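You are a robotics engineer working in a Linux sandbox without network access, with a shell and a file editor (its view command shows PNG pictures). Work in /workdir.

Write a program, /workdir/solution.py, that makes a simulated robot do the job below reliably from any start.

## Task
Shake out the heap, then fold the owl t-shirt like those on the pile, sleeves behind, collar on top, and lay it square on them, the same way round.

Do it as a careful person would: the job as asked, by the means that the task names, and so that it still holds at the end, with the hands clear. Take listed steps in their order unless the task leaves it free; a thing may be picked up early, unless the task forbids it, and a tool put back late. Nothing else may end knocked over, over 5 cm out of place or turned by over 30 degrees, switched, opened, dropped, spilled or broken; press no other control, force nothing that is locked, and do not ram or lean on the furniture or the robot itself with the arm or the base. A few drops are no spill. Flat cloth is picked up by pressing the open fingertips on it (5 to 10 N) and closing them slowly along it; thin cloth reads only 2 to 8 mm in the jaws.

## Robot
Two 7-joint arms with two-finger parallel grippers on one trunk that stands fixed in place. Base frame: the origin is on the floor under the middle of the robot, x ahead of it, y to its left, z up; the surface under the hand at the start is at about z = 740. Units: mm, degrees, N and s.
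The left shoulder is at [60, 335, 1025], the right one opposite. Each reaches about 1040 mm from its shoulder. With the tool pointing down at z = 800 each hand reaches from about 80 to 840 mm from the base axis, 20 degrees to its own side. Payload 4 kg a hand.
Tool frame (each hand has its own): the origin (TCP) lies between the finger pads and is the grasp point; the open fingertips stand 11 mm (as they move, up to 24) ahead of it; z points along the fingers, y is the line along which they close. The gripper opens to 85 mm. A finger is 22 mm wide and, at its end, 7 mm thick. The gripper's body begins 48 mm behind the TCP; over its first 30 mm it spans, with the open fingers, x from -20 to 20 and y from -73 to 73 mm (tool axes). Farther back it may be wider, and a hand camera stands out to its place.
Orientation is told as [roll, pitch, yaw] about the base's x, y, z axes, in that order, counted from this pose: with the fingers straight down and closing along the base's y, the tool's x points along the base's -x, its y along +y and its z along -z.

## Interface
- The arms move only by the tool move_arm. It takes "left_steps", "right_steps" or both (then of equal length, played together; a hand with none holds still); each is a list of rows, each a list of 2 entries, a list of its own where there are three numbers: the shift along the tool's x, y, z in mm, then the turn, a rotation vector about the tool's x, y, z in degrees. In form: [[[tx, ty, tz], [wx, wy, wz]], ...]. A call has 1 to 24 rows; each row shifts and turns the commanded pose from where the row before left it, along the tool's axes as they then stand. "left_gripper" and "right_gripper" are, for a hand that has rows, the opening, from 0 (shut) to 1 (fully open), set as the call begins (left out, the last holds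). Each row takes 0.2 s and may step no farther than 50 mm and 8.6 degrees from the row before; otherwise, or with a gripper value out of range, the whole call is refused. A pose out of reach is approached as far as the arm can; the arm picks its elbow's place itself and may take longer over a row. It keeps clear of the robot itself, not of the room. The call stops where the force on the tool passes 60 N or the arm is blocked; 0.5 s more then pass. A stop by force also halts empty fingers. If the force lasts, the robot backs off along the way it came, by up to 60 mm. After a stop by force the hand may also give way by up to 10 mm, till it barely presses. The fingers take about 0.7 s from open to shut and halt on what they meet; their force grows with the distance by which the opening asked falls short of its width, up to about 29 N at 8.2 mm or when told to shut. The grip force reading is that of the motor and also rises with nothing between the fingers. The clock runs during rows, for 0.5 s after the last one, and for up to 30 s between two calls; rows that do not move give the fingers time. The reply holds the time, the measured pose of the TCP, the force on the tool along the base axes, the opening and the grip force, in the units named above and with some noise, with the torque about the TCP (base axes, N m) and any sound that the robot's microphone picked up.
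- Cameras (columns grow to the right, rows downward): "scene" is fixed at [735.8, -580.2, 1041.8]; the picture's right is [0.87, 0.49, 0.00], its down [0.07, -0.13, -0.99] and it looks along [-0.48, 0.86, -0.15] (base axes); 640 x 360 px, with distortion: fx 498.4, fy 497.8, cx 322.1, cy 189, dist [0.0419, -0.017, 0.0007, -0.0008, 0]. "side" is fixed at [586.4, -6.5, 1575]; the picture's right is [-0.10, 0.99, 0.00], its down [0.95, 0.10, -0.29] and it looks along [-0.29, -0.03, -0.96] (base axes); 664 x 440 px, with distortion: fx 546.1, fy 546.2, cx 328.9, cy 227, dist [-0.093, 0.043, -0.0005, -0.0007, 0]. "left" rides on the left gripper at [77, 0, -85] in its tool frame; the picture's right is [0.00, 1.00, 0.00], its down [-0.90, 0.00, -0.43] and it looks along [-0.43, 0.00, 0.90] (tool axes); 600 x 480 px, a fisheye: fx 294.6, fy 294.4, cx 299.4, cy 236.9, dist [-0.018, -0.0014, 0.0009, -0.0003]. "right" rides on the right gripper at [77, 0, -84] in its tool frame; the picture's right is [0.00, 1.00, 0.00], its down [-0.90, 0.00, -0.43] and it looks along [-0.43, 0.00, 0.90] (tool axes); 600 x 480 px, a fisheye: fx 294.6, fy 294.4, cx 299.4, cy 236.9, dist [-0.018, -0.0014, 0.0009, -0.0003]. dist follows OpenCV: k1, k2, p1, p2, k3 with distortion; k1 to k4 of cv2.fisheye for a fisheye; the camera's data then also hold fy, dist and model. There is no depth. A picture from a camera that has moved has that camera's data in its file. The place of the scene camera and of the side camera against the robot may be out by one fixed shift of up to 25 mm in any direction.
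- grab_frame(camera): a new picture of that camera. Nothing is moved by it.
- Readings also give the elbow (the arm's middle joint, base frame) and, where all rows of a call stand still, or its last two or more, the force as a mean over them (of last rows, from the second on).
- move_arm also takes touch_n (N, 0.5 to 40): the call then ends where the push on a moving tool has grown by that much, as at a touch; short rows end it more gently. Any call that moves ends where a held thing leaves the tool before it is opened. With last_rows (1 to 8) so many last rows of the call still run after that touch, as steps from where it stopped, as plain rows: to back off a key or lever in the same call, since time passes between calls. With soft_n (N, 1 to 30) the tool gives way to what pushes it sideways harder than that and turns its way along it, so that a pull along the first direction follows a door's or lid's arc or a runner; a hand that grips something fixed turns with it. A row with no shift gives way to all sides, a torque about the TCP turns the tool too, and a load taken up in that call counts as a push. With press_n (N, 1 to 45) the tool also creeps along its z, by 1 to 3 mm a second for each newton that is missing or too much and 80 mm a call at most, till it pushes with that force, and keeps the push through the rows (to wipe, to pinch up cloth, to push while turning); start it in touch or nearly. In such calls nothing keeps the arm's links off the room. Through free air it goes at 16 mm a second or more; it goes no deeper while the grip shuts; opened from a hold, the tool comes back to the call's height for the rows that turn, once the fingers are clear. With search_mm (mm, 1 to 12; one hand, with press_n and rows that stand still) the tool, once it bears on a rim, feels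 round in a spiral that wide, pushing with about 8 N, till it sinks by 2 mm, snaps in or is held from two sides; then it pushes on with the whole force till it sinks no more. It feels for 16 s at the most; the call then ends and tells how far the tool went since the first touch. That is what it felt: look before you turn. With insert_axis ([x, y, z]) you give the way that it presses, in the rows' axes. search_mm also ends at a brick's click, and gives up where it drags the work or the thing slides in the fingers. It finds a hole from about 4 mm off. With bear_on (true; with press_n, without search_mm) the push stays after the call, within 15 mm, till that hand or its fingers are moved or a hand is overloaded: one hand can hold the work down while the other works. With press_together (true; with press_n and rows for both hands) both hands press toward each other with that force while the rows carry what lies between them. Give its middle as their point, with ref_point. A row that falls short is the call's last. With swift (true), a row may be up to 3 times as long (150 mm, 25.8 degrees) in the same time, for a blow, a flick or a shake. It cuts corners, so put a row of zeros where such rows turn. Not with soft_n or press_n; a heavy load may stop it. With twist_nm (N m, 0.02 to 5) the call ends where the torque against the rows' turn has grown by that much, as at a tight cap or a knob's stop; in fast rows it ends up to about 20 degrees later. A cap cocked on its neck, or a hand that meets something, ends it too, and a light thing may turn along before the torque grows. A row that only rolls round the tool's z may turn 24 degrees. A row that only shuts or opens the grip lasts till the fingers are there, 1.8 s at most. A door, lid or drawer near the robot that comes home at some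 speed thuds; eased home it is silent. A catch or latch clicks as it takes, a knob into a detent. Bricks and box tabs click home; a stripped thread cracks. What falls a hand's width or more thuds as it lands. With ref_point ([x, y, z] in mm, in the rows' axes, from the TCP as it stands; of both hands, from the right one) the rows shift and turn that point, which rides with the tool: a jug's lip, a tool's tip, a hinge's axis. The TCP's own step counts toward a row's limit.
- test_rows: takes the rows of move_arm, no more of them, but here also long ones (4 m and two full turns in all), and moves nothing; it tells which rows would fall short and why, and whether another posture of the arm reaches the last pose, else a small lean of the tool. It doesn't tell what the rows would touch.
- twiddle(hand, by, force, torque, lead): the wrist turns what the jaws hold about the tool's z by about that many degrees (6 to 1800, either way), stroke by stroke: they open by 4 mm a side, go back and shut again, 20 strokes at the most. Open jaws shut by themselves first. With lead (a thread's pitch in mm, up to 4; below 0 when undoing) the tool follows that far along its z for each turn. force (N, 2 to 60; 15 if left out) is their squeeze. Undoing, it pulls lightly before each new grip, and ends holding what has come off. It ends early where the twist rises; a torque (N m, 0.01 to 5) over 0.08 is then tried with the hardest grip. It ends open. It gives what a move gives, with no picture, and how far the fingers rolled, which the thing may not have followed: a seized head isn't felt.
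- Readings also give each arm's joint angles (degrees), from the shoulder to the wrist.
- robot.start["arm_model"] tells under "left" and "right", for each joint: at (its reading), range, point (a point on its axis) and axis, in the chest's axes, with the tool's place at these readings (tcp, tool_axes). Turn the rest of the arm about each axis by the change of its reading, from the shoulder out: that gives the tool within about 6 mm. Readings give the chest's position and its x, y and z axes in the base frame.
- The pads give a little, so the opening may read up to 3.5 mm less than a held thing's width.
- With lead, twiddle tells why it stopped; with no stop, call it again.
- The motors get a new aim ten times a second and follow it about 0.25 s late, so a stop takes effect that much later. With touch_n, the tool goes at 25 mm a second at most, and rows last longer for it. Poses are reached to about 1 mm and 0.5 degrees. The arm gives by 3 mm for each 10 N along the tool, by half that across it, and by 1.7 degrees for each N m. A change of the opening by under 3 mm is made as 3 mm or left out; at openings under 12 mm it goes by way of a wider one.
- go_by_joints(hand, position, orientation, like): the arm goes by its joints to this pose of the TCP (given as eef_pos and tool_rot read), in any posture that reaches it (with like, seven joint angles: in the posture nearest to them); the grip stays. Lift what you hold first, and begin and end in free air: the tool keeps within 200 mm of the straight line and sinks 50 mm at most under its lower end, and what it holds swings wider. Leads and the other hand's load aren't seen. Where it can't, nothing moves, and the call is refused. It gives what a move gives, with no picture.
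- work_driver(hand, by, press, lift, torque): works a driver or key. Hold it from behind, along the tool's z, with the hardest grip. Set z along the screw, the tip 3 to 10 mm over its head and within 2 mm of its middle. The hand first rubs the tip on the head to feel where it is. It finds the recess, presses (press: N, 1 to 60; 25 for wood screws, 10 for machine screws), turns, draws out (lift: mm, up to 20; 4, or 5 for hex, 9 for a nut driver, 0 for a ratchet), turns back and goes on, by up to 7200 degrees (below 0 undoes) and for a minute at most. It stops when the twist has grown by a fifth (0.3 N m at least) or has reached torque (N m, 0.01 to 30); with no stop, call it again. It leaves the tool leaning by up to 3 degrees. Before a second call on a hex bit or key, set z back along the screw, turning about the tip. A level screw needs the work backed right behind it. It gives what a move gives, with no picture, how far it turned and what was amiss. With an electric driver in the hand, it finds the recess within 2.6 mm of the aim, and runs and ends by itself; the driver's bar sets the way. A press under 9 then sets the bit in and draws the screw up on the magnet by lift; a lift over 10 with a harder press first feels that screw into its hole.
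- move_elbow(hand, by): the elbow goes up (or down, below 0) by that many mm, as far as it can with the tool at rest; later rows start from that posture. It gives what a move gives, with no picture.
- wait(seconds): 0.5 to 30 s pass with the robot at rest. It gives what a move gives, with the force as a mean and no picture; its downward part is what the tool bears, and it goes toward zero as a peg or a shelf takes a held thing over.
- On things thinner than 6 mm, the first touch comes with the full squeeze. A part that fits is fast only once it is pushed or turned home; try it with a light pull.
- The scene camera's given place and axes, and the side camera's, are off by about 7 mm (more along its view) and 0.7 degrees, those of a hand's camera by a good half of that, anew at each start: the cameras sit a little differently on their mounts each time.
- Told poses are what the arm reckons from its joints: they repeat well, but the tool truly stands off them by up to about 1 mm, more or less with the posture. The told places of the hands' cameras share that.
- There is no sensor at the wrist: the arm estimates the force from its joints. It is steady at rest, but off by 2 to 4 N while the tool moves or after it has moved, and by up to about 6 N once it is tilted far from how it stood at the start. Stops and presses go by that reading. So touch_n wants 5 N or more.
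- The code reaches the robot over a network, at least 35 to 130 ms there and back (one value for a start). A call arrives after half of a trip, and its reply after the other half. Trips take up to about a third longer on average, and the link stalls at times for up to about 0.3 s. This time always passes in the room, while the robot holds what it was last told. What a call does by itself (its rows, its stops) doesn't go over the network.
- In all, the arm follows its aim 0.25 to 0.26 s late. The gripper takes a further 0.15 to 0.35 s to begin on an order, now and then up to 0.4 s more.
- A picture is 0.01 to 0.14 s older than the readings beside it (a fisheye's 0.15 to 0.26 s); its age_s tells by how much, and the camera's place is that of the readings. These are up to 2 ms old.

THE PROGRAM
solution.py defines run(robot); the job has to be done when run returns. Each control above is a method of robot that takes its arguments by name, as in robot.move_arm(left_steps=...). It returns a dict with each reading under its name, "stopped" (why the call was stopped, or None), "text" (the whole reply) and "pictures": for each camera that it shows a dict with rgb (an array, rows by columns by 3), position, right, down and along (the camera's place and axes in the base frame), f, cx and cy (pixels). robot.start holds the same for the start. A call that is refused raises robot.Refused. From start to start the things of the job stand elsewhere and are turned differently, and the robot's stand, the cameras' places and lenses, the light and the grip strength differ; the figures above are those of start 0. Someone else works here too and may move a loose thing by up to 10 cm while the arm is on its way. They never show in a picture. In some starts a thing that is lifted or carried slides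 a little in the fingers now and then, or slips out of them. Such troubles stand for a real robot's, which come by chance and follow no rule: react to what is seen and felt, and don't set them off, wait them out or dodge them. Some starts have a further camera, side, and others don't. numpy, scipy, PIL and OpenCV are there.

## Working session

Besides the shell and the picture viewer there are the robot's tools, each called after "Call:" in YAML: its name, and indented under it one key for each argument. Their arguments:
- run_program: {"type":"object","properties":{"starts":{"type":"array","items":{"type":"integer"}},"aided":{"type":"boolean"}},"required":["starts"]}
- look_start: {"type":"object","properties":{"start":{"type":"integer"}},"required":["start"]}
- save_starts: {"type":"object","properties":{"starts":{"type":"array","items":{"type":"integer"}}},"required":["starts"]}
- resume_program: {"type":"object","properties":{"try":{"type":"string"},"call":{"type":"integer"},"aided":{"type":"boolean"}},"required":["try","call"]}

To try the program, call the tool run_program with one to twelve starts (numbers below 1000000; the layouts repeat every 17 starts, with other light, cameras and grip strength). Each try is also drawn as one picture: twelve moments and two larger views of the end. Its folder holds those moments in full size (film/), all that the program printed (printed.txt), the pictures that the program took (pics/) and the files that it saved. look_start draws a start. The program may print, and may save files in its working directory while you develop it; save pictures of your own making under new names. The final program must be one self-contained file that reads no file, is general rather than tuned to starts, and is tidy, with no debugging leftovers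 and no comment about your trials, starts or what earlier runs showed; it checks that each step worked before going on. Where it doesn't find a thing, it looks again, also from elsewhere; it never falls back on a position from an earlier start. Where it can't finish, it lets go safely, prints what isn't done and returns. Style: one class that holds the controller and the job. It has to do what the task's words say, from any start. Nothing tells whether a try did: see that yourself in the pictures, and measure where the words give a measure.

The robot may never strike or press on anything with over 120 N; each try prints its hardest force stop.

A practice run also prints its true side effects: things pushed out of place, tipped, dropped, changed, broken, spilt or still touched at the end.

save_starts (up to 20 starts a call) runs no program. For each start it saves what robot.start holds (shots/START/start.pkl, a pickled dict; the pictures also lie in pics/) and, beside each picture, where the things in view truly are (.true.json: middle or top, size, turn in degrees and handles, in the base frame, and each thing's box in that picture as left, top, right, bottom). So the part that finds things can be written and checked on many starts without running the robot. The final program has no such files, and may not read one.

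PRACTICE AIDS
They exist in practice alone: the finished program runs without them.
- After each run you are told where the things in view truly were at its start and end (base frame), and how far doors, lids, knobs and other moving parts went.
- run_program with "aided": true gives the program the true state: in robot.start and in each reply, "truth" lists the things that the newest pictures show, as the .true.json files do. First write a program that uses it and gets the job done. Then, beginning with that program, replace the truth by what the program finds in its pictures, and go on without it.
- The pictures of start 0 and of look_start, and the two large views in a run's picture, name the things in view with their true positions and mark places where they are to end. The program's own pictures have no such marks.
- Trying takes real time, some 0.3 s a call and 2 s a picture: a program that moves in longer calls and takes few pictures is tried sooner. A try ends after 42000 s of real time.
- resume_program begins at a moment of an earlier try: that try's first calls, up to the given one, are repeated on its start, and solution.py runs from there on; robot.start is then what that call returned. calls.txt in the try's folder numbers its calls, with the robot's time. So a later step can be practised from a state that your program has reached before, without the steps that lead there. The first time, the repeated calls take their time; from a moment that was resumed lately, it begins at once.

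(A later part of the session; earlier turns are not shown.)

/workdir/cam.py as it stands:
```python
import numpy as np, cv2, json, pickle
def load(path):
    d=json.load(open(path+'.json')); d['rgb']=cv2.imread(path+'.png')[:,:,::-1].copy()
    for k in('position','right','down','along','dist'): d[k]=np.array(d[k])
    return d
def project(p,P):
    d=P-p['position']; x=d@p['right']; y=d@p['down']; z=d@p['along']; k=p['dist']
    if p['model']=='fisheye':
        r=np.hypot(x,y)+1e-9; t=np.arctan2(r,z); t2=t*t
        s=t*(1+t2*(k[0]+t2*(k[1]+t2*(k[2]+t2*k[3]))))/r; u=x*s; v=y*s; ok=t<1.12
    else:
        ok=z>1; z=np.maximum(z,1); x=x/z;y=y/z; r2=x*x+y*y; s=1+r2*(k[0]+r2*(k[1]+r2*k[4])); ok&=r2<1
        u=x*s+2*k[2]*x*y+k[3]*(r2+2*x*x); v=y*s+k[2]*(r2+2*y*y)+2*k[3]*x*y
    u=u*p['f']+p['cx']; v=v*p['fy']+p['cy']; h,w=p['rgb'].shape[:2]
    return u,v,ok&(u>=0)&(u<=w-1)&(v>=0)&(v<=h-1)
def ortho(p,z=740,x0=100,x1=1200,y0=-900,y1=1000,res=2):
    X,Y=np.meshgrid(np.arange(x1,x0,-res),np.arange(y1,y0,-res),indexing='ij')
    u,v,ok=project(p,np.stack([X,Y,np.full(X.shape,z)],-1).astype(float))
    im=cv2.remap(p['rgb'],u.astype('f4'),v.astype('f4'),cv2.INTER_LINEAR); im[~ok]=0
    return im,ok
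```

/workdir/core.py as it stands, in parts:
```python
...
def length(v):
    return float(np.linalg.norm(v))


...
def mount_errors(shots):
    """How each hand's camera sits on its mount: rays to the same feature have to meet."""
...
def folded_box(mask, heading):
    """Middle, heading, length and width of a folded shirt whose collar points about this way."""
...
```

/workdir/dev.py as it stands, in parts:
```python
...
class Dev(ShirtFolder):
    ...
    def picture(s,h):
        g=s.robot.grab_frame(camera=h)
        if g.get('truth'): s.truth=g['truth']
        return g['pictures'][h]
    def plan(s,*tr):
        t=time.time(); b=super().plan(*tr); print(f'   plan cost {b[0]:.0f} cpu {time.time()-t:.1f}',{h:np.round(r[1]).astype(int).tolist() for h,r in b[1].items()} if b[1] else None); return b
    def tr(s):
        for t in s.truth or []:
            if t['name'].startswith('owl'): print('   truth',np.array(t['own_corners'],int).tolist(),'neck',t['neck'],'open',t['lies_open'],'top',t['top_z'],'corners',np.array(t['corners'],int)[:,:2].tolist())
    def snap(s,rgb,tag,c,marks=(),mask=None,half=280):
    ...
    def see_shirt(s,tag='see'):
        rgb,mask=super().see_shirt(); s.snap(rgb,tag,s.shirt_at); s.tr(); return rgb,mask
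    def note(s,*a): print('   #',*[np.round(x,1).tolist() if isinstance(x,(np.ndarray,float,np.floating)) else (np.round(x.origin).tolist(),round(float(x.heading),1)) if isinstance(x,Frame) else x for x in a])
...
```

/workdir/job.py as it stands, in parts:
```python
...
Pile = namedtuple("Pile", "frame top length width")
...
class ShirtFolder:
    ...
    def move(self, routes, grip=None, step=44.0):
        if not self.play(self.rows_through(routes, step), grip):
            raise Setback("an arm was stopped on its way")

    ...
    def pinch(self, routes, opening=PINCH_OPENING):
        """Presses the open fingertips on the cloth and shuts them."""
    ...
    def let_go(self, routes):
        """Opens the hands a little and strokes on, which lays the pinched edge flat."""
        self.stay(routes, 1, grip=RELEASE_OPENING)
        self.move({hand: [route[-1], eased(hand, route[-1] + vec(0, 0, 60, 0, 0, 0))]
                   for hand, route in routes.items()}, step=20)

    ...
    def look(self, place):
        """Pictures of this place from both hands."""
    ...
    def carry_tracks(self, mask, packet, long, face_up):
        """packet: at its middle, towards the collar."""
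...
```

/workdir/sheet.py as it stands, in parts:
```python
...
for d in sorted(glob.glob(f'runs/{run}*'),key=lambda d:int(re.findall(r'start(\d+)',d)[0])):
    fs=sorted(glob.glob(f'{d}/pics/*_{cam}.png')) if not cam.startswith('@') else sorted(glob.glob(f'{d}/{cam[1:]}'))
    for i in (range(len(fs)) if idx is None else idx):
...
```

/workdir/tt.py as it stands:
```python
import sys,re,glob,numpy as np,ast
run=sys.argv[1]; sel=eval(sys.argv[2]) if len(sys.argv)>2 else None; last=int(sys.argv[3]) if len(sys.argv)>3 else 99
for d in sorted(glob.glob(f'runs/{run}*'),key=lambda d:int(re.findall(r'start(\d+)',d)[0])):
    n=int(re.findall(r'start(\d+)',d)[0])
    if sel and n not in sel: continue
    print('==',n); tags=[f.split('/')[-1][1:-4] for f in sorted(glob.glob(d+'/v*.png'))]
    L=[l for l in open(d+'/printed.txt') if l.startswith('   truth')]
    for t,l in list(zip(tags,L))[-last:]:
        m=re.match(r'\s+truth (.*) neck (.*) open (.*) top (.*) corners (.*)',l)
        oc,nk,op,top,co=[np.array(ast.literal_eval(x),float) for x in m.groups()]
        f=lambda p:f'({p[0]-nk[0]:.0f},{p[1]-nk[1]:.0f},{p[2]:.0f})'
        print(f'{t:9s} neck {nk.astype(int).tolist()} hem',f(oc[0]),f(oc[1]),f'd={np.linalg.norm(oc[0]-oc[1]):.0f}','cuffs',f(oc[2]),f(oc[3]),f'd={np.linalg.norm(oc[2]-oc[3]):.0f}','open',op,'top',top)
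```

View /workdir/view/b.png

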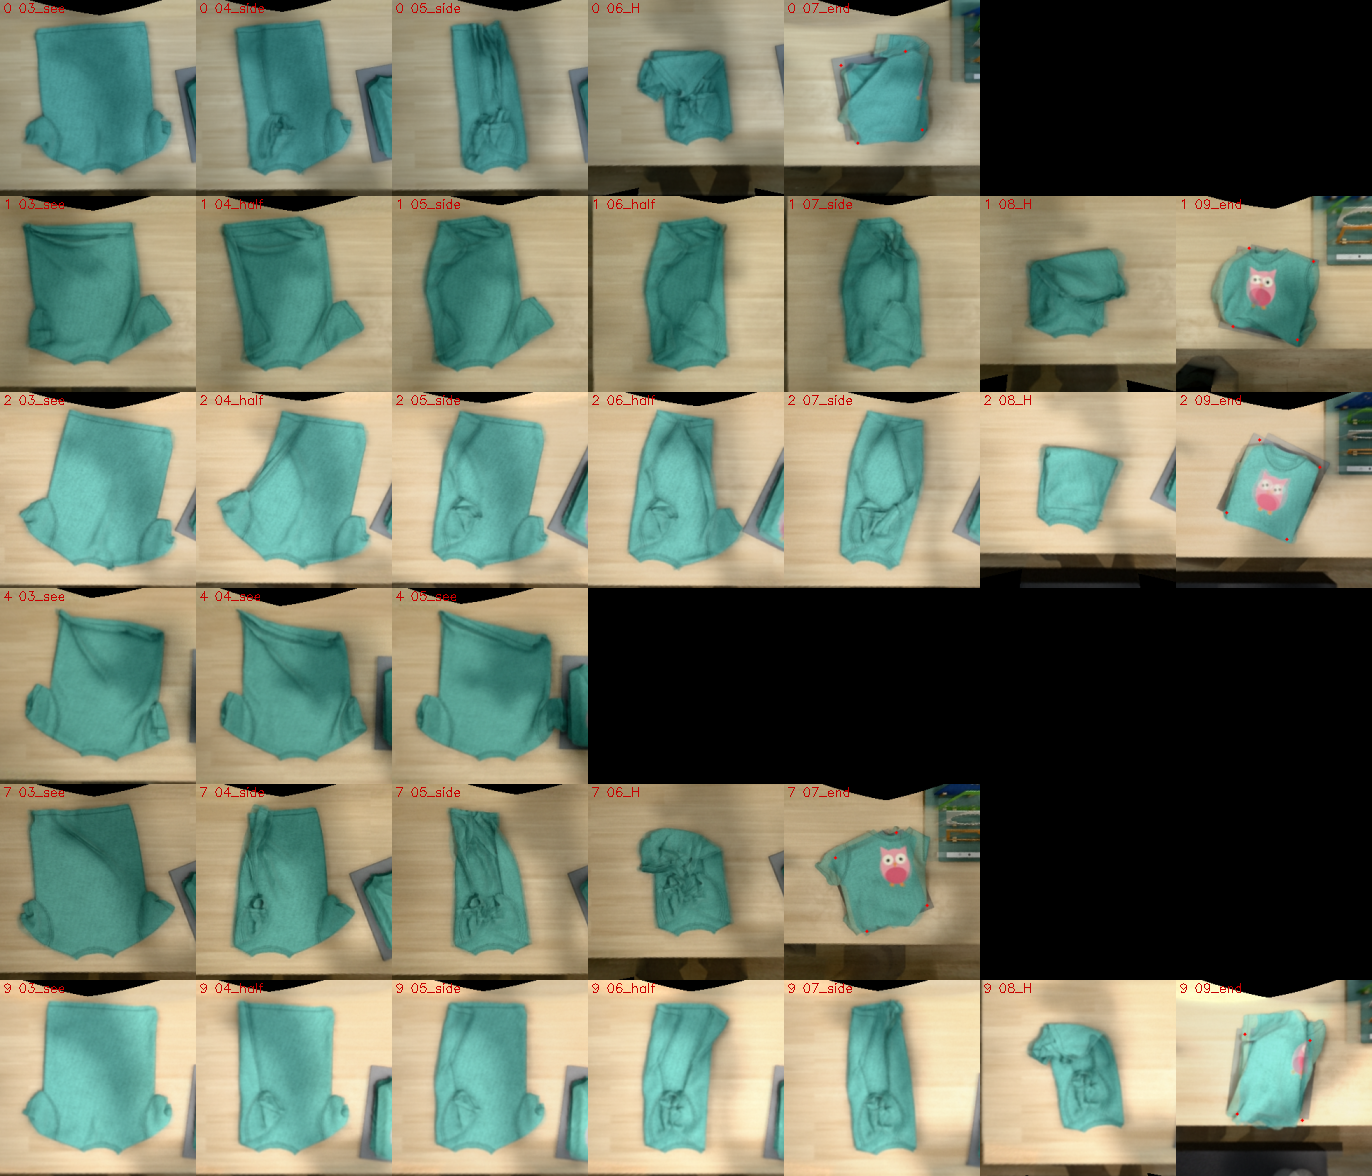

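View /workdir/view/a.png

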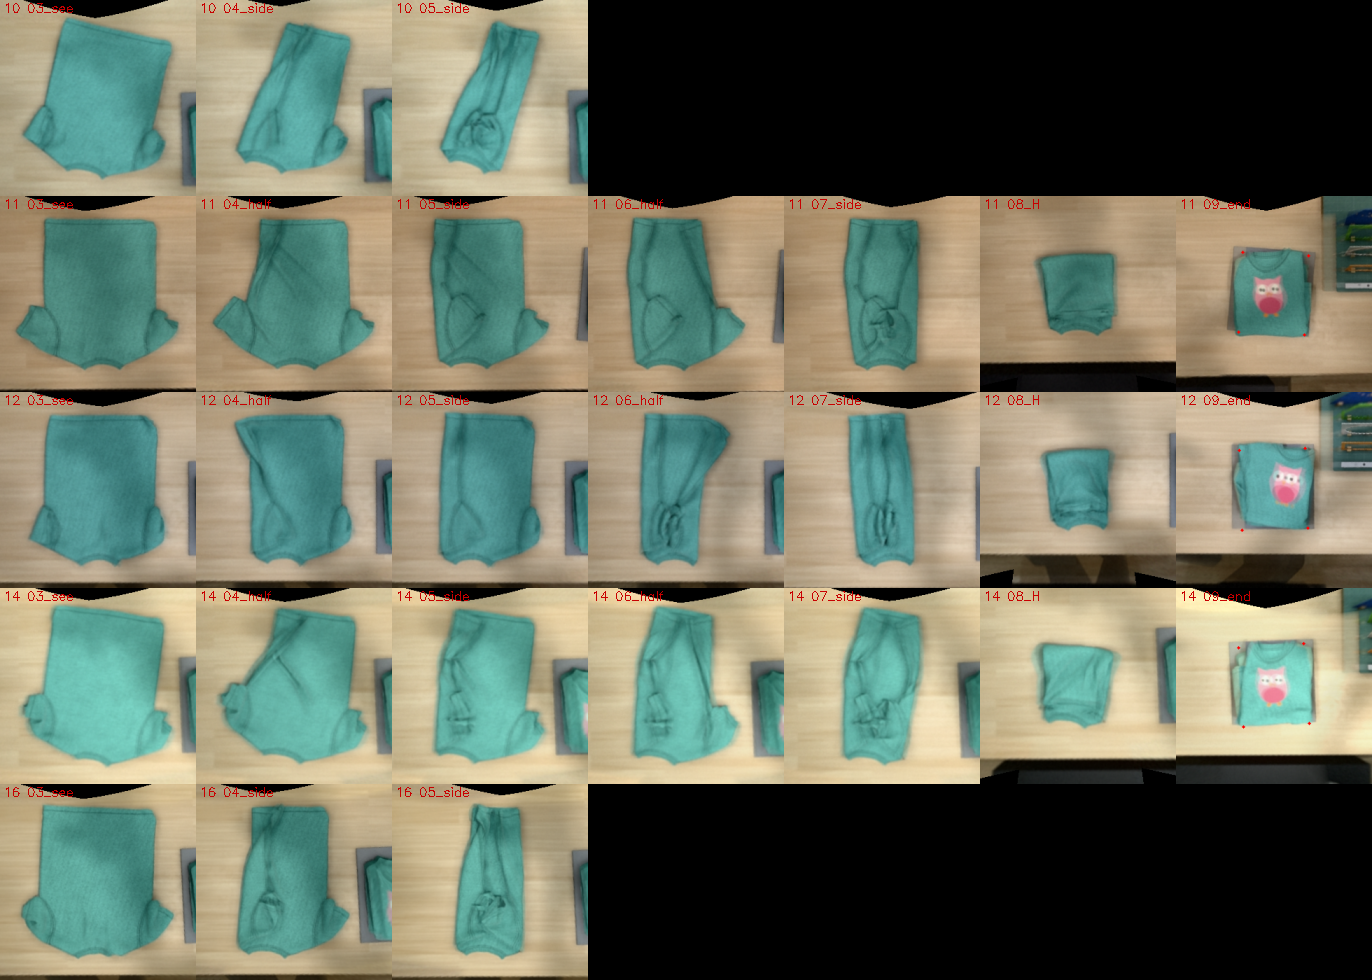

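```bash
cd /workdir && cat > ends.py <<'E'
import cv2,numpy as np,glob,sys
from cam import load
from see import *
import re
run=sys.argv[1]; rows=[]
for i in eval(sys.argv[2]):
    d=f'runs/{run}_start{i}'; r=[]
    l=[l for l in open(d+'/printed.txt') if '# pile' in l][-1]; c=vec(*eval(re.search(r'\[.*?\]',l).group()),800)
    for cam in ('left','right'):
        f=sorted(glob.glob(f'{d}/pics/*_{cam}.png'))[-1]; p=load(f[:-4]); u,v=project(p,c); im=np.pad(cv2.imread(f),((120,120),(120,120),(0,0)))
        im=cv2.resize(im[int(v)+10:int(v)+230,int(u)+10:int(u)+230],None,fx=1.5,fy=1.5,interpolation=cv2.INTER_CUBIC); cv2.putText(im,str(i),(4,16),0,.6,(0,0,200),2); r.append(im)
    rows.append(np.hstack(r))
while len(rows)%3: rows.append(rows[0]*0)
cv2.imwrite('view/a.png',np.vstack([np.hstack(rows[k:k+3]) for k in range(0,len(rows),3)]))
E
python ends.py 008 "[2,11,14]"; python tt.py 008 "[2,11,14]" 3;  grep -E 'shake|# hem|plan' runs/008_start4/printed.txt | sed -n '8,36p' | grep -v 'pinch>move' | cut -c1-230; grep -E 'shake|plan|pile' runs/008_start6/printed.txt | grep -v 'pinch>move'| cut -c1-230
```

```text
== 2
07_side   neck [317, 150, 742] hem (397,-43,756) (379,-61,755) d=25 cuffs (100,-35,762) (130,-2,747) d=47 open 0.54 top 772.0
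08_H      neck [329, 153, 742] hem (39,18,747) (52,-20,749) d=40 cuffs (94,-34,760) (127,-6,748) d=45 open 0.28 top 783.0
09_end    neck [575, -270, 789] hem (-30,132,759) (-93,-44,792) d=190 cuffs (-90,-21,791) (-87,47,798) d=68 open 0.35 top 819.0
== 11
07_side   neck [278, -11, 742] hem (409,40,755) (396,-41,752) d=82 cuffs (114,12,761) (132,-20,755) d=37 open 0.56 top 787.0
08_H      neck [289, -9, 742] hem (41,35,749) (45,-50,754) d=85 cuffs (107,8,757) (131,-26,754) d=42 open 0.3 top 781.0
09_end    neck [577, -424, 787] hem (-70,75,793) (-91,-76,801) d=153 cuffs (-99,4,797) (-103,-36,805) d=41 open 0.34 top 820.0
== 14
07_side   neck [296, 257, 742] hem (388,-59,756) (377,-86,751) d=30 cuffs (105,-43,758) (105,24,753) d=67 open 0.55 top 779.0
08_H      neck [303, 251, 742] hem (45,21,752) (50,-26,749) d=47 cuffs (102,-39,757) (100,25,750) d=64 open 0.29 top 786.0
09_end    neck [548, -115, 787] hem (-66,87,796) (-89,-77,798) d=166 cuffs (-89,-21,803) (-98,54,803) d=76 open 0.33 top 824.0
spread>shake_out>pinch>stay t=27.0 real=117 | r [740, 208, 748, 234, 17, 25] F[-0.8, -1.1, 2.7] w3.2 j6 46 e6 | l [622, 391, 742, 186, -4, -1] F[-0.8, 1.4, 4.9] w2.8 j6 56 e1
run>spread>shake_out>move t=32.4 real=241 | r [471, 240, 1180, 102, 3, 31] F[0.8, 0.4, -1.5] w2.8 j6 89 e2 | l [708, 197, 1188, 55, 12, -37] F[-0.7, 0.9, -1.7] w2.5 j6 99 e-12
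run>spread>shake_out t=35.3 real=291 | r [424, 248, 1178, 102, 2, 30] F[-0.2, 0.8, -2.8] w3.2 j6 86 e0 | l [754, 188, 1188, 54, 20, -39] F[-1.9, 1.2, 0.0] w2.5 j6 87 e-14
run>spread>shake_out>move t=36.4 real=310 | r [429, 247, 1179, 102, 0, 31] F[-0.2, -1.9, 0.4] w3.2 j6 88 e-1 | l [751, 192, 1191, 54, 29, -40] F[-0.8, 1.7, 0.4] w2.5 j6 65 e-22
run>spread>shake_out t=39.1 real=355 | l [751, 191, 1192, 54, 29, -40] F[-0.5, 1.3, -0.2] w2.5 j6 65 e-22 | r [429, 247, 1179, 102, 0, 31] F[-1.1, -0.2, -1.3] w3.2 j6 88 e1
run>spread>shake_out>move t=42.8 real=427 | r [475, 511, 778, 102, 9, 46] F[-1.1, -0.5, -1.1] w2.8 j6 31 e7 | l [797, 457, 778, 54, 24, -19] F[-1.2, 1.0, -0.8] w2.5 j6 46 e-26
spread>shake_out>let_go>stay t=44.2 real=447 | r [475, 512, 779, 102, 9, 46] F[-0.4, -2.5, -1.1] w24.0 j6 32 e7 | l [797, 456, 778, 54, 24, -19] F[-1.6, 1.3, -0.7] w24.5 j6 46 e-26
spread>shake_out>let_go>move t=46.2 real=461 | r [454, 531, 849, 102, 9, 49] F[-0.3, -2.5, -0.8] w24.0 j6 32 e6 | l [824, 467, 851, 54, 30, -19] F[-1.5, 1.5, 0.0] w24.5 j6 47 e-28
   # hem 24 ([589.0, 187.0], 78.0) True ([589.0, 186.0], 77.9) 322.5 296.9
   plan cost 56 cpu 0.4 {'left': [469, 231, 742, 303, 0, 0], 'right': [738, 172, 746, 217, 19, 14]}
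shake_out>pinch>travel>move t=57.8 real=472 | l [468, 232, 854, 303, 0, 0] F[-1.6, 2.6, 0.5] w39.5 j6 48 e-1 | r [737, 170, 856, 217, 19, 17] F[0.9, -1.4, -3.1] w40.5 j6 58 e5
run>spread>shake_out>pinch t=61.7 real=492 | l [468, 232, 744, 303, 0, 0] F[-0.1, 0.7, -0.2] w39.5 j6 31 e-1 | r [737, 170, 747, 217, 19, 14] F[-0.2, -1.1, -1.8] w40.5 j6 50 e6
spread>shake_out>pinch>stay t=64.8 real=527 | l [470, 232, 743, 303, 0, 0] F[0.9, 1.8, 7.2] w3.5 j6 30 e2 | r [737, 172, 747, 217, 19, 15] F[0.0, 0.1, 2.0] w2.8 j6 50 e9
run>spread>shake_out>move t=69.1 real=595 | l [478, 499, 1193, 215, 3, 0] F[-2.8, 1.2, -0.3] w3.2 j6 107 e-4 | r [430, 232, 1202, 129, 18, 18] F[0.4, -0.3, -3.1] w2.8 j6 93 e1
run>spread>shake_out t=71.0 real=620 | l [481, 516, 1192, 215, 3, 1] F[-2.3, -3.3, -1.4] w3.2 j6 107 e-1 | r [426, 215, 1202, 129, 18, 18] F[0.3, 4.7, -1.3] w2.8 j6 88 e0
run>spread>shake_out>move t=71.8 real=631 | l [479, 513, 1192, 215, 3, 4] F[-2.8, -2.4, 0.0] w3.2 j6 105 e-1 | r [427, 217, 1201, 129, 18, 18] F[1.7, 1.2, -3.5] w2.8 j6 89 e1
run>spread>shake_out t=74.7 real=670 | l [479, 512, 1191, 215, 3, 4] F[-2.5, -0.8, -0.8] w3.2 j6 104 e-1 | r [428, 217, 1202, 129, 18, 18] F[-0.6, 1.0, -2.8] w2.8 j6 90 e1
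run>spread>shake_out>move t=78.9 real=732 | l [867, 445, 755, 214, 18, 3] F[-1.9, -1.2, -0.1] w3.2 j6 60 e-5 | r [814, 145, 766, 129, 27, 24] F[-1.0, 3.3, -3.7] w2.8 j6 37 e7
spread>shake_out>let_go>stay t=80.8 real=760 | l [867, 445, 755, 214, 18, 3] F[-0.9, 0.5, -1.7] w24.5 j6 59 e-4 | r [814, 144, 766, 129, 27, 24] F[-3.0, -2.0, -2.3] w23.5 j6 37 e8
spread>shake_out>let_go>move t=82.8 real=774 | l [911, 465, 826, 215, 30, 1] F[-1.4, 1.0, 0.4] w24.5 j6 49 e-2 | r [851, 109, 834, 129, 36, 14] F[-2.7, -1.8, -5.1] w23.5 j6 38 e4
   # hem 14 ([856.0, 308.0], 172.0) False ([856.0, 308.0], 173.9) 392.8 93.4
   plan cost 101 cpu 0.5 {'right': [819, 177, 749, 212, 32, 20], 'left': [876, 456, 748, 145, 25, -17]}
shake_out>pinch>travel>move t=92.2 real=782 | l [876, 462, 859, 145, 28, -16] F[-0.1, 1.1, 0.6] w40.0 j6 61 e-7 | r [818, 169, 861, 212, 32, 23] F[-0.5, 0.6, -2.4] w40.5 j6 39 e11
run>spread>shake_out>pinch t=96.8 real=798 | r [818, 168, 750, 212, 32, 20] F[-1.6, 0.8, -2.6] w40.5 j6 32 e11 | l [877, 463, 749, 145, 25, -16] F[-2.1, 2.5, 0.2] w40.5 j6 58 e-9
see_pile>look>travel>move t=10.4 real=12 | l [375, 261, 1154, 180, 0, -20] F[-0.5, 0.9, 1.3] w85.1 j6 96 e-0 | r [374, -42, 1153, 180, 0, 20] F[0.5, 0.1, -1.6] w85.1 j6 86 e-0
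survey>see_pile>look>stay t=11.9 real=13 | l [374, 260, 1153, 180, 0, -20] F[-0.7, 0.7, 1.3] w85.1 j6 96 e0 | r [374, -41, 1153, 180, 0, 20] F[0.5, 0.2, -1.6] w85.1 j6 86 e-0
   # pile ([446.0, 111.0], 5.2) 781.2 218.9 180.2 bench ([510.0, 450.0], -10.0)
   plan cost 840 cpu 1.0 {'right': [506, 430, 748, 232, 20, 25], 'left': [473, 650, 742, 341, 0, 0]}
   plan cost 1092 cpu 0.7 {'right': [506, 430, 749, 209, 35, 20], 'left': [473, 650, 742, 161, 0, 0]}
shake_out>pinch>travel>move t=24.9 real=29 | l [472, 650, 852, 342, 0, 0] F[0.3, 0.5, 0.3] w39.9 j6 63 e-30 | r [507, 430, 857, 232, 20, 28] F[-0.5, -2.0, -1.3] w39.9 j6 46 e0
run>spread>shake_out>pinch t=28.6 real=53 | r [507, 430, 747, 232, 19, 25] F[0.1, -1.0, -1.4] w39.9 j6 41 e1 | l [472, 650, 742, 342, 0, 0] F[1.5, 0.6, 2.2] w39.9 j6 50 e-30
spread>shake_out>pinch>stay t=33.2 real=153 | r [506, 433, 747, 232, 20, 26] F[-0.1, 0.2, 4.4] w1.9 j6 41 e3 | l [473, 650, 743, 342, 0, 0] F[-0.8, -2.4, 11.6] w2.3 j6 50 e-28
run>spread>shake_out>move t=38.2 real=257 | r [333, 360, 1183, 125, 12, 30] F[1.0, -1.2, -2.5] w1.9 j6 82 e-1 | l [568, 318, 1173, 234, 6, 0] F[-1.7, 0.0, -0.8] w2.3 j6 102 e-2
run>spread>shake_out t=43.1 real=328 | r [266, 372, 1184, 124, 8, 31] F[1.1, -0.7, -2.4] w1.9 j6 81 e-3 | l [642, 305, 1175, 234, 13, -3] F[0.1, 0.2, -0.4] w2.3 j6 98 e-10
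run>spread>shake_out>move t=43.9 real=339 | r [266, 372, 1182, 125, 3, 33] F[-0.9, -1.4, -1.5] w1.9 j6 80 e-2 | l [634, 306, 1178, 234, 15, -6] F[0.5, 0.2, -1.2] w2.3 j6 94 e-9
run>spread>shake_out t=46.4 real=380 | l [634, 306, 1177, 234, 15, -6] F[-0.9, -0.1, -0.2] w2.3 j6 94 e-10 | r [266, 371, 1183, 125, 3, 33] F[1.2, -0.8, -2.3] w1.9 j6 80 e-2
run>spread>shake_out>move t=51.0 real=444 | r [262, 352, 1049, 125, 2, 20] F[0.7, -0.5, -3.0] w1.9 j6 80 e-7 | l [634, 308, 1014, 234, 4, 0] F[0.9, 0.7, 0.7] w2.3 j6 102 e-108
```

View /workdir/view/a.png

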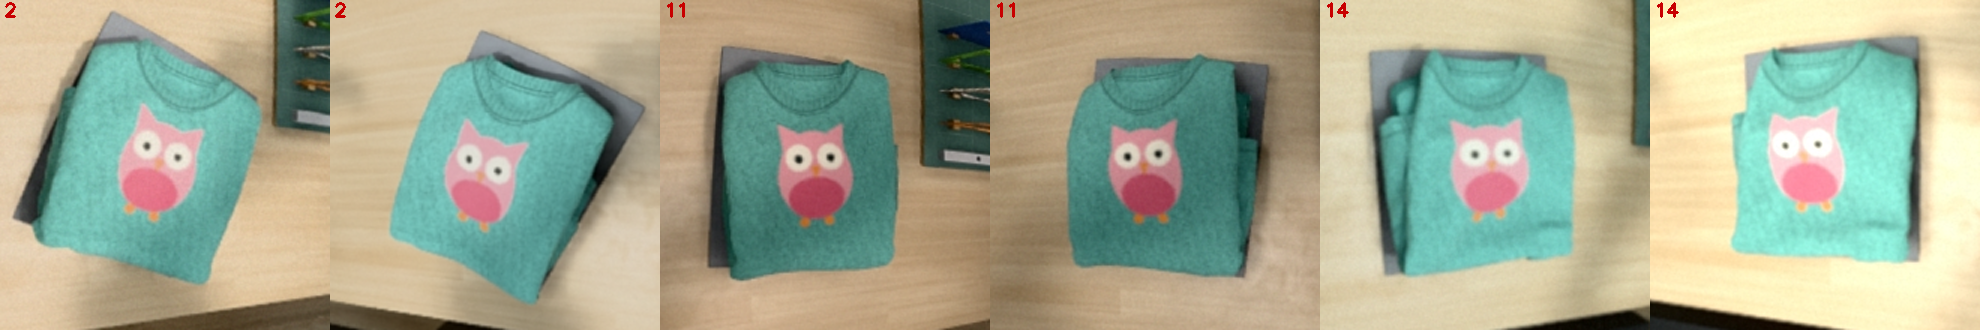

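```bash
cd /workdir && ls runs/008_start14/pics | head -8; ls runs/008_start14/pics | tail -8; grep -n grab runs/008_start14/calls.txt | tail -7; cat cam.py | head -20; cat >> dev.py <<'E'
    def restore(s,d):
        import glob,re; from cam import load
        d='/workdir/runs/'+d; shots=[(h,load(f[:-4])) for h in HANDS for f in sorted(glob.glob(f'{d}/pics/*_{h}.png'))[:2]]
        s.mounts=mount_errors(shots); l=[l for l in open(d+'/printed.txt') if '# pile' in l][0]; print(l,end='')
        n=list(map(float,re.findall(r'-?\d+\.\d+',l))); s.pile=Pile(Frame(vec(*n[:2]),n[2]),*n[3:6]); s.bench=Frame(vec(*n[6:8]),n[8])
        s.shirt_at=s.bench.origin; s.clutter=GRID[...,1]<s.pile.frame.origin[1]
    def watch(s,tag,cam='left'):
        s.picture(cam); t=[t for t in s.truth if t['name'].startswith('owl')]
        if t: print('   ~',tag,np.array(t[0]['own_corners'],int).tolist(),'neck',np.array(t[0]['neck'],int).tolist(),'hem d',round(length(np.subtract(*t[0]['own_corners'][:2]))),'top',t[0]['top_z'])
E
cat > solution.py <<'E'
import sys; sys.path.insert(0,'/workdir')
from dev import *
def run(robot):
    s=Dev(robot); s.restore('008_start14')
    rgb,mask=s.see_shirt('H')
    c,h,l,w=folded_box(mask,180); pk=Frame(c,h); s.note('packet',c,h,l,w)
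    routes=s.plan(*s.carry_tracks(mask,pk,l,False))[1]
    s.pinch(routes); s.watch('pinched')
    for k in range(2,9):
        s.move({h:r[k:k+1] for h,r in routes.items()},step=32); s.watch(k); s.picture('scene'); s.picture('right')
    s.move({h:r[9:10] for h,r in routes.items()},step=32)
    s.let_go(routes)
    pics=s.look(s.pile.frame.origin); s.watch('end')
    print('\n'*3+' '*3000)
E
```

```text
000_left.json
000_left.png
000_right.json
000_right.png
000_scene.json
000_scene.png
000_side.json
000_side.png
140_right.json
140_right.png
153_left.json
153_left.png
154_right.json
154_right.png
155_scene.json
155_scene.png
100:100 190.1 s grab_frame
101:101 190.2 s grab_frame
113:113 213.9 s grab_frame
114:114 214.0 s grab_frame
125:125 241.2 s grab_frame
126:126 241.3 s grab_frame
127:127 241.5 s grab_frame
import numpy as np, cv2, json, pickle
def load(path):
    d=json.load(open(path+'.json')); d['rgb']=cv2.imread(path+'.png')[:,:,::-1].copy()
    for k in('position','right','down','along','dist'): d[k]=np.array(d[k])
    return d
def project(p,P):
    d=P-p['position']; x=d@p['right']; y=d@p['down']; z=d@p['along']; k=p['dist']
    if p['model']=='fisheye':
        r=np.hypot(x,y)+1e-9; t=np.arctan2(r,z); t2=t*t
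        s=t*(1+t2*(k[0]+t2*(k[1]+t2*(k[2]+t2*k[3]))))/r; u=x*s; v=y*s; ok=t<1.12
    else:
        ok=z>1; z=np.maximum(z,1); x=x/z;y=y/z; r2=x*x+y*y; s=1+r2*(k[0]+r2*(k[1]+r2*k[4])); ok&=r2<1
        u=x*s+2*k[2]*x*y+k[3]*(r2+2*x*x); v=y*s+k[2]*(r2+2*y*y)+2*k[3]*x*y
    u=u*p['f']+p['cx']; v=v*p['fy']+p['cy']; h,w=p['rgb'].shape[:2]
    return u,v,ok&(u>=0)&(u<=w-1)&(v>=0)&(v<=h-1)
def ortho(p,z=740,x0=100,x1=1200,y0=-900,y1=1000,res=2):
    X,Y=np.meshgrid(np.arange(x1,x0,-res),np.arange(y1,y0,-res),indexing='ij')
    u,v,ok=project(p,np.stack([X,Y,np.full(X.shape,z)],-1).astype(float))
    im=cv2.remap(p['rgb'],u.astype('f4'),v.astype('f4'),cv2.INTER_LINEAR); im[~ok]=0
    return im,ok
```

Call:
resume_program:
  try: "008_start14"
  call: 112
  aided: true

```text
start 14: the program ran to its end; ended at 253 s after 46 calls; force stops 0; side effects: none; picture: runs/009_start14/film.png
truly, at the start (base frame, mm): owl t-shirt middle [449.0, 189.0, 772.0], its own corners (two of the hem, then the upper outer ends) [[526.0, 170.0, 741.0], [454.0, 184.0, 741.0], [430.0, 298.0, 741.0], [479.0, 99.0, 741.0]], the middle of its top edge [375.0, 235.0, 745.0], 21% lying open; folded t-shirt middle [429.0, -120.0, 777.0], turned -87.0 degrees; folded t-shirt middle [440.0, -114.0, 756.0], turned -89.0 degrees; pressing mat middle [434.0, -115.0, 743.0], turned -88.0 degrees
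truly, at the end (base frame, mm): owl t-shirt middle [414.0, -119.0, 800.0], its own corners (two of the hem, then the upper outer ends) [[478.0, -30.0, 795.0], [458.0, -175.0, 797.0], [456.0, -133.0, 800.0], [449.0, -60.0, 805.0]], the middle of its top edge [549.0, -116.0, 784.0], 33% lying open; folded t-shirt middle [429.0, -120.0, 777.0], turned -87.0 degrees; tree layer middle [526.0, -465.0, 799.0], turned -90.0 degrees; folded t-shirt middle [440.0, -114.0, 756.0], turned -89.0 degrees
```

```bash
cd /workdir; grep -v 'pinch>move' runs/009_start14/printed.txt | cut -c1-200 | grep -v '^ *$'; python - <<'E'
import cv2,numpy as np,glob
d='runs/009_start14/pics/'
S=sorted(glob.glob(d+'*_scene.png'))[-7:]; R=sorted(glob.glob(d+'*_right.png'))[-8:-1]; L=sorted(glob.glob(d+'*_left.png'))[-9:-2]
f=lambda p,s:cv2.resize(cv2.imread(p),s,interpolation=cv2.INTER_AREA)
k=(0,1,3,4,5)
cv2.imwrite('view/a.png',np.vstack([np.hstack([f(X[i],s) for i in k]) for X,s in ((S,(400,225)),(L,(400,320)),(R,(400,320)))]))
E
```

```text
   # pile ([427.0, -118.0], 3.6) 795.7 215.5 171.9 bench ([470.0, 220.0], -10.0)
see_shirt>look>travel>move t=215.6 real=2 | l [430, 371, 1154, 180, 0, -20] F[-0.5, -1.2, -0.3] w85.1 j6 101 e-2 | r [431, 70, 1153, 180, 0, 20] F[1.3, 2.1, -1.5] w85.1 j6 88 e-0
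run>see_shirt>look>stay t=216.4 real=2 | l [430, 370, 1153, 180, 0, -20] F[-0.6, -0.9, 0.1] w85.1 j6 101 e-2 | r [430, 70, 1154, 180, 0, 20] F[1.2, 1.2, -0.7] w85.1 j6 89 e-0
   truth [[348, 272, 752], [353, 225, 749], [405, 212, 757], [403, 276, 750]] neck [303.0, 251.0, 742.0] open 0.29 top 786.0 corners [[300, 154], [498, 121], [518, 324], [297, 306]]
   # packet [400.9, 226.5] 175.4 227.6 183.8
   plan cost 35 cpu 0.3 {'right': [491, 139, 746, 265, 0, 0], 'left': [508, 303, 746, 265, 0, -2]}
run>pinch>travel>move t=221.5 real=7 | l [509, 303, 857, 266, 0, -2] F[-0.1, -0.4, -0.5] w40.0 j6 50 e-1 | r [492, 138, 856, 265, 0, 0] F[1.7, 2.2, -0.6] w40.3 j6 73 e3
run>pinch t=226.1 real=28 | r [491, 139, 748, 265, 0, 0] F[0.4, 0.9, 3.5] w40.3 j6 60 e3 | l [511, 303, 749, 266, 0, -2] F[-0.6, -1.2, 3.7] w40.3 j6 34 e-2
run>pinch>stay t=228.5 real=62 | r [492, 139, 749, 265, 0, 0] F[0.6, 0.2, 4.1] w6.4 j6 60 e4 | l [511, 303, 749, 266, 0, -2] F[-0.8, -1.0, 7.6] w3.9 j6 34 e0
   ~ pinched [[359, 274, 751], [363, 221, 751], [412, 212, 755], [411, 277, 750]] neck [309, 251, 742] hem d 53 top 779.0
run>move t=229.9 real=84 | r [458, 141, 845, 265, 0, 0] F[2.7, 1.5, -1.2] w6.4 j6 69 e3 | l [477, 305, 848, 266, 0, -2] F[-1.1, -1.0, -0.8] w3.6 j6 46 e-1
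   ~ 2 [[372, 268, 750], [376, 217, 748], [419, 208, 766], [421, 274, 758]] neck [322, 246, 742] hem d 51 top 866.0
run>move t=231.8 real=110 | r [366, 148, 960, 265, 0, 0] F[1.0, 1.6, -0.4] w6.4 j6 79 e2 | l [380, 313, 965, 266, 0, -2] F[0.0, -1.2, -0.1] w3.6 j6 62 e-1
   ~ 3 [[364, 302, 797], [356, 183, 809], [366, 205, 848], [372, 288, 838]] neck [384, 235, 746] hem d 120 top 982.0
run>move t=233.2 real=126 | r [365, 149, 1050, 265, 0, 0] F[1.3, 1.3, -1.1] w6.4 j6 94 e3 | l [380, 313, 1056, 266, 0, -2] F[-0.8, -2.1, -1.0] w3.6 j6 80 e-1
   ~ 4 [[365, 304, 887], [355, 184, 899], [366, 207, 937], [374, 288, 927]] neck [394, 235, 836] hem d 121 top 1073.0
run>move t=237.5 real=168 | r [574, -189, 1051, 274, 0, 0] F[0.5, 1.1, -1.2] w6.4 j6 90 e0 | l [565, -25, 1057, 274, 1, -2] F[0.0, -0.8, 0.1] w3.6 j6 102 e2
   ~ 5 [[550, -32, 887], [557, -159, 899], [563, -131, 934], [561, -49, 925]] neck [586, -99, 836] hem d 128 top 1073.0
run>move t=239.7 real=191 | r [574, -189, 981, 274, 0, 0] F[1.3, 1.3, -1.1] w6.4 j6 78 e1 | l [565, -25, 987, 274, 1, -2] F[-0.5, -1.7, -1.7] w3.6 j6 88 e-1
   ~ 6 [[553, -33, 818], [559, -159, 830], [565, -131, 865], [563, -50, 856]] neck [590, -99, 767] hem d 127 top 1004.0
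run>move t=241.4 real=209 | r [464, -196, 922, 274, 0, 0] F[1.1, 1.2, -1.0] w6.4 j6 59 e0 | l [455, -31, 926, 274, 1, -2] F[-0.4, 0.7, 0.9] w3.6 j6 67 e-2
   ~ 7 [[499, -35, 793], [492, -166, 798], [489, -132, 798], [480, -55, 805]] neck [570, -102, 747] hem d 131 top 942.0
run>move t=243.0 real=230 | r [378, -201, 846, 274, 0, 0] F[1.7, 0.7, 0.3] w6.4 j6 40 e1 | l [367, -38, 847, 274, 1, -2] F[-0.2, -1.7, 0.7] w3.6 j6 49 e-3
   ~ 8 [[486, -29, 793], [477, -175, 797], [480, -133, 800], [465, -59, 800]] neck [558, -111, 759] hem d 146 top 866.0
run>move t=244.2 real=249 | r [349, -203, 818, 274, 0, 0] F[2.4, 1.5, -1.2] w6.4 j6 32 e-0 | l [337, -40, 818, 274, 0, -2] F[-0.3, -1.9, 0.1] w3.6 j6 43 e-4
run>let_go>stay t=245.6 real=263 | r [349, -203, 818, 274, 0, 0] F[2.0, 1.4, -1.4] w24.4 j6 32 e-0 | l [337, -40, 818, 274, 0, -2] F[-0.8, -1.5, 0.2] w23.5 j6 43 e-4
run>let_go>move t=247.6 real=274 | r [304, -205, 882, 274, 0, 0] F[0.0, 0.9, -1.6] w24.4 j6 44 e0 | l [292, -43, 883, 274, 0, -2] F[-1.8, -0.3, -1.0] w23.5 j6 51 e-1
run>look>travel>move t=251.8 real=276 | l [388, 32, 1154, 180, 1, -20] F[-1.0, -0.5, -0.9] w85.1 j6 83 e-1 | r [387, -268, 1153, 180, 0, 20] F[0.5, 1.4, -3.4] w85.1 j6 97 e-1
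run>look>stay t=252.6 real=276 | l [387, 32, 1153, 180, 0, -20] F[-0.6, -0.4, -1.2] w85.1 j6 83 e-1 | r [386, -268, 1153, 180, 0, 20] F[0.5, 1.4, -3.4] w85.1 j6 97 e-1
   ~ end [[478, -30, 795], [458, -175, 797], [456, -133, 800], [449, -60, 805]] neck [549, -116, 784] hem d 146 top 823.0
```

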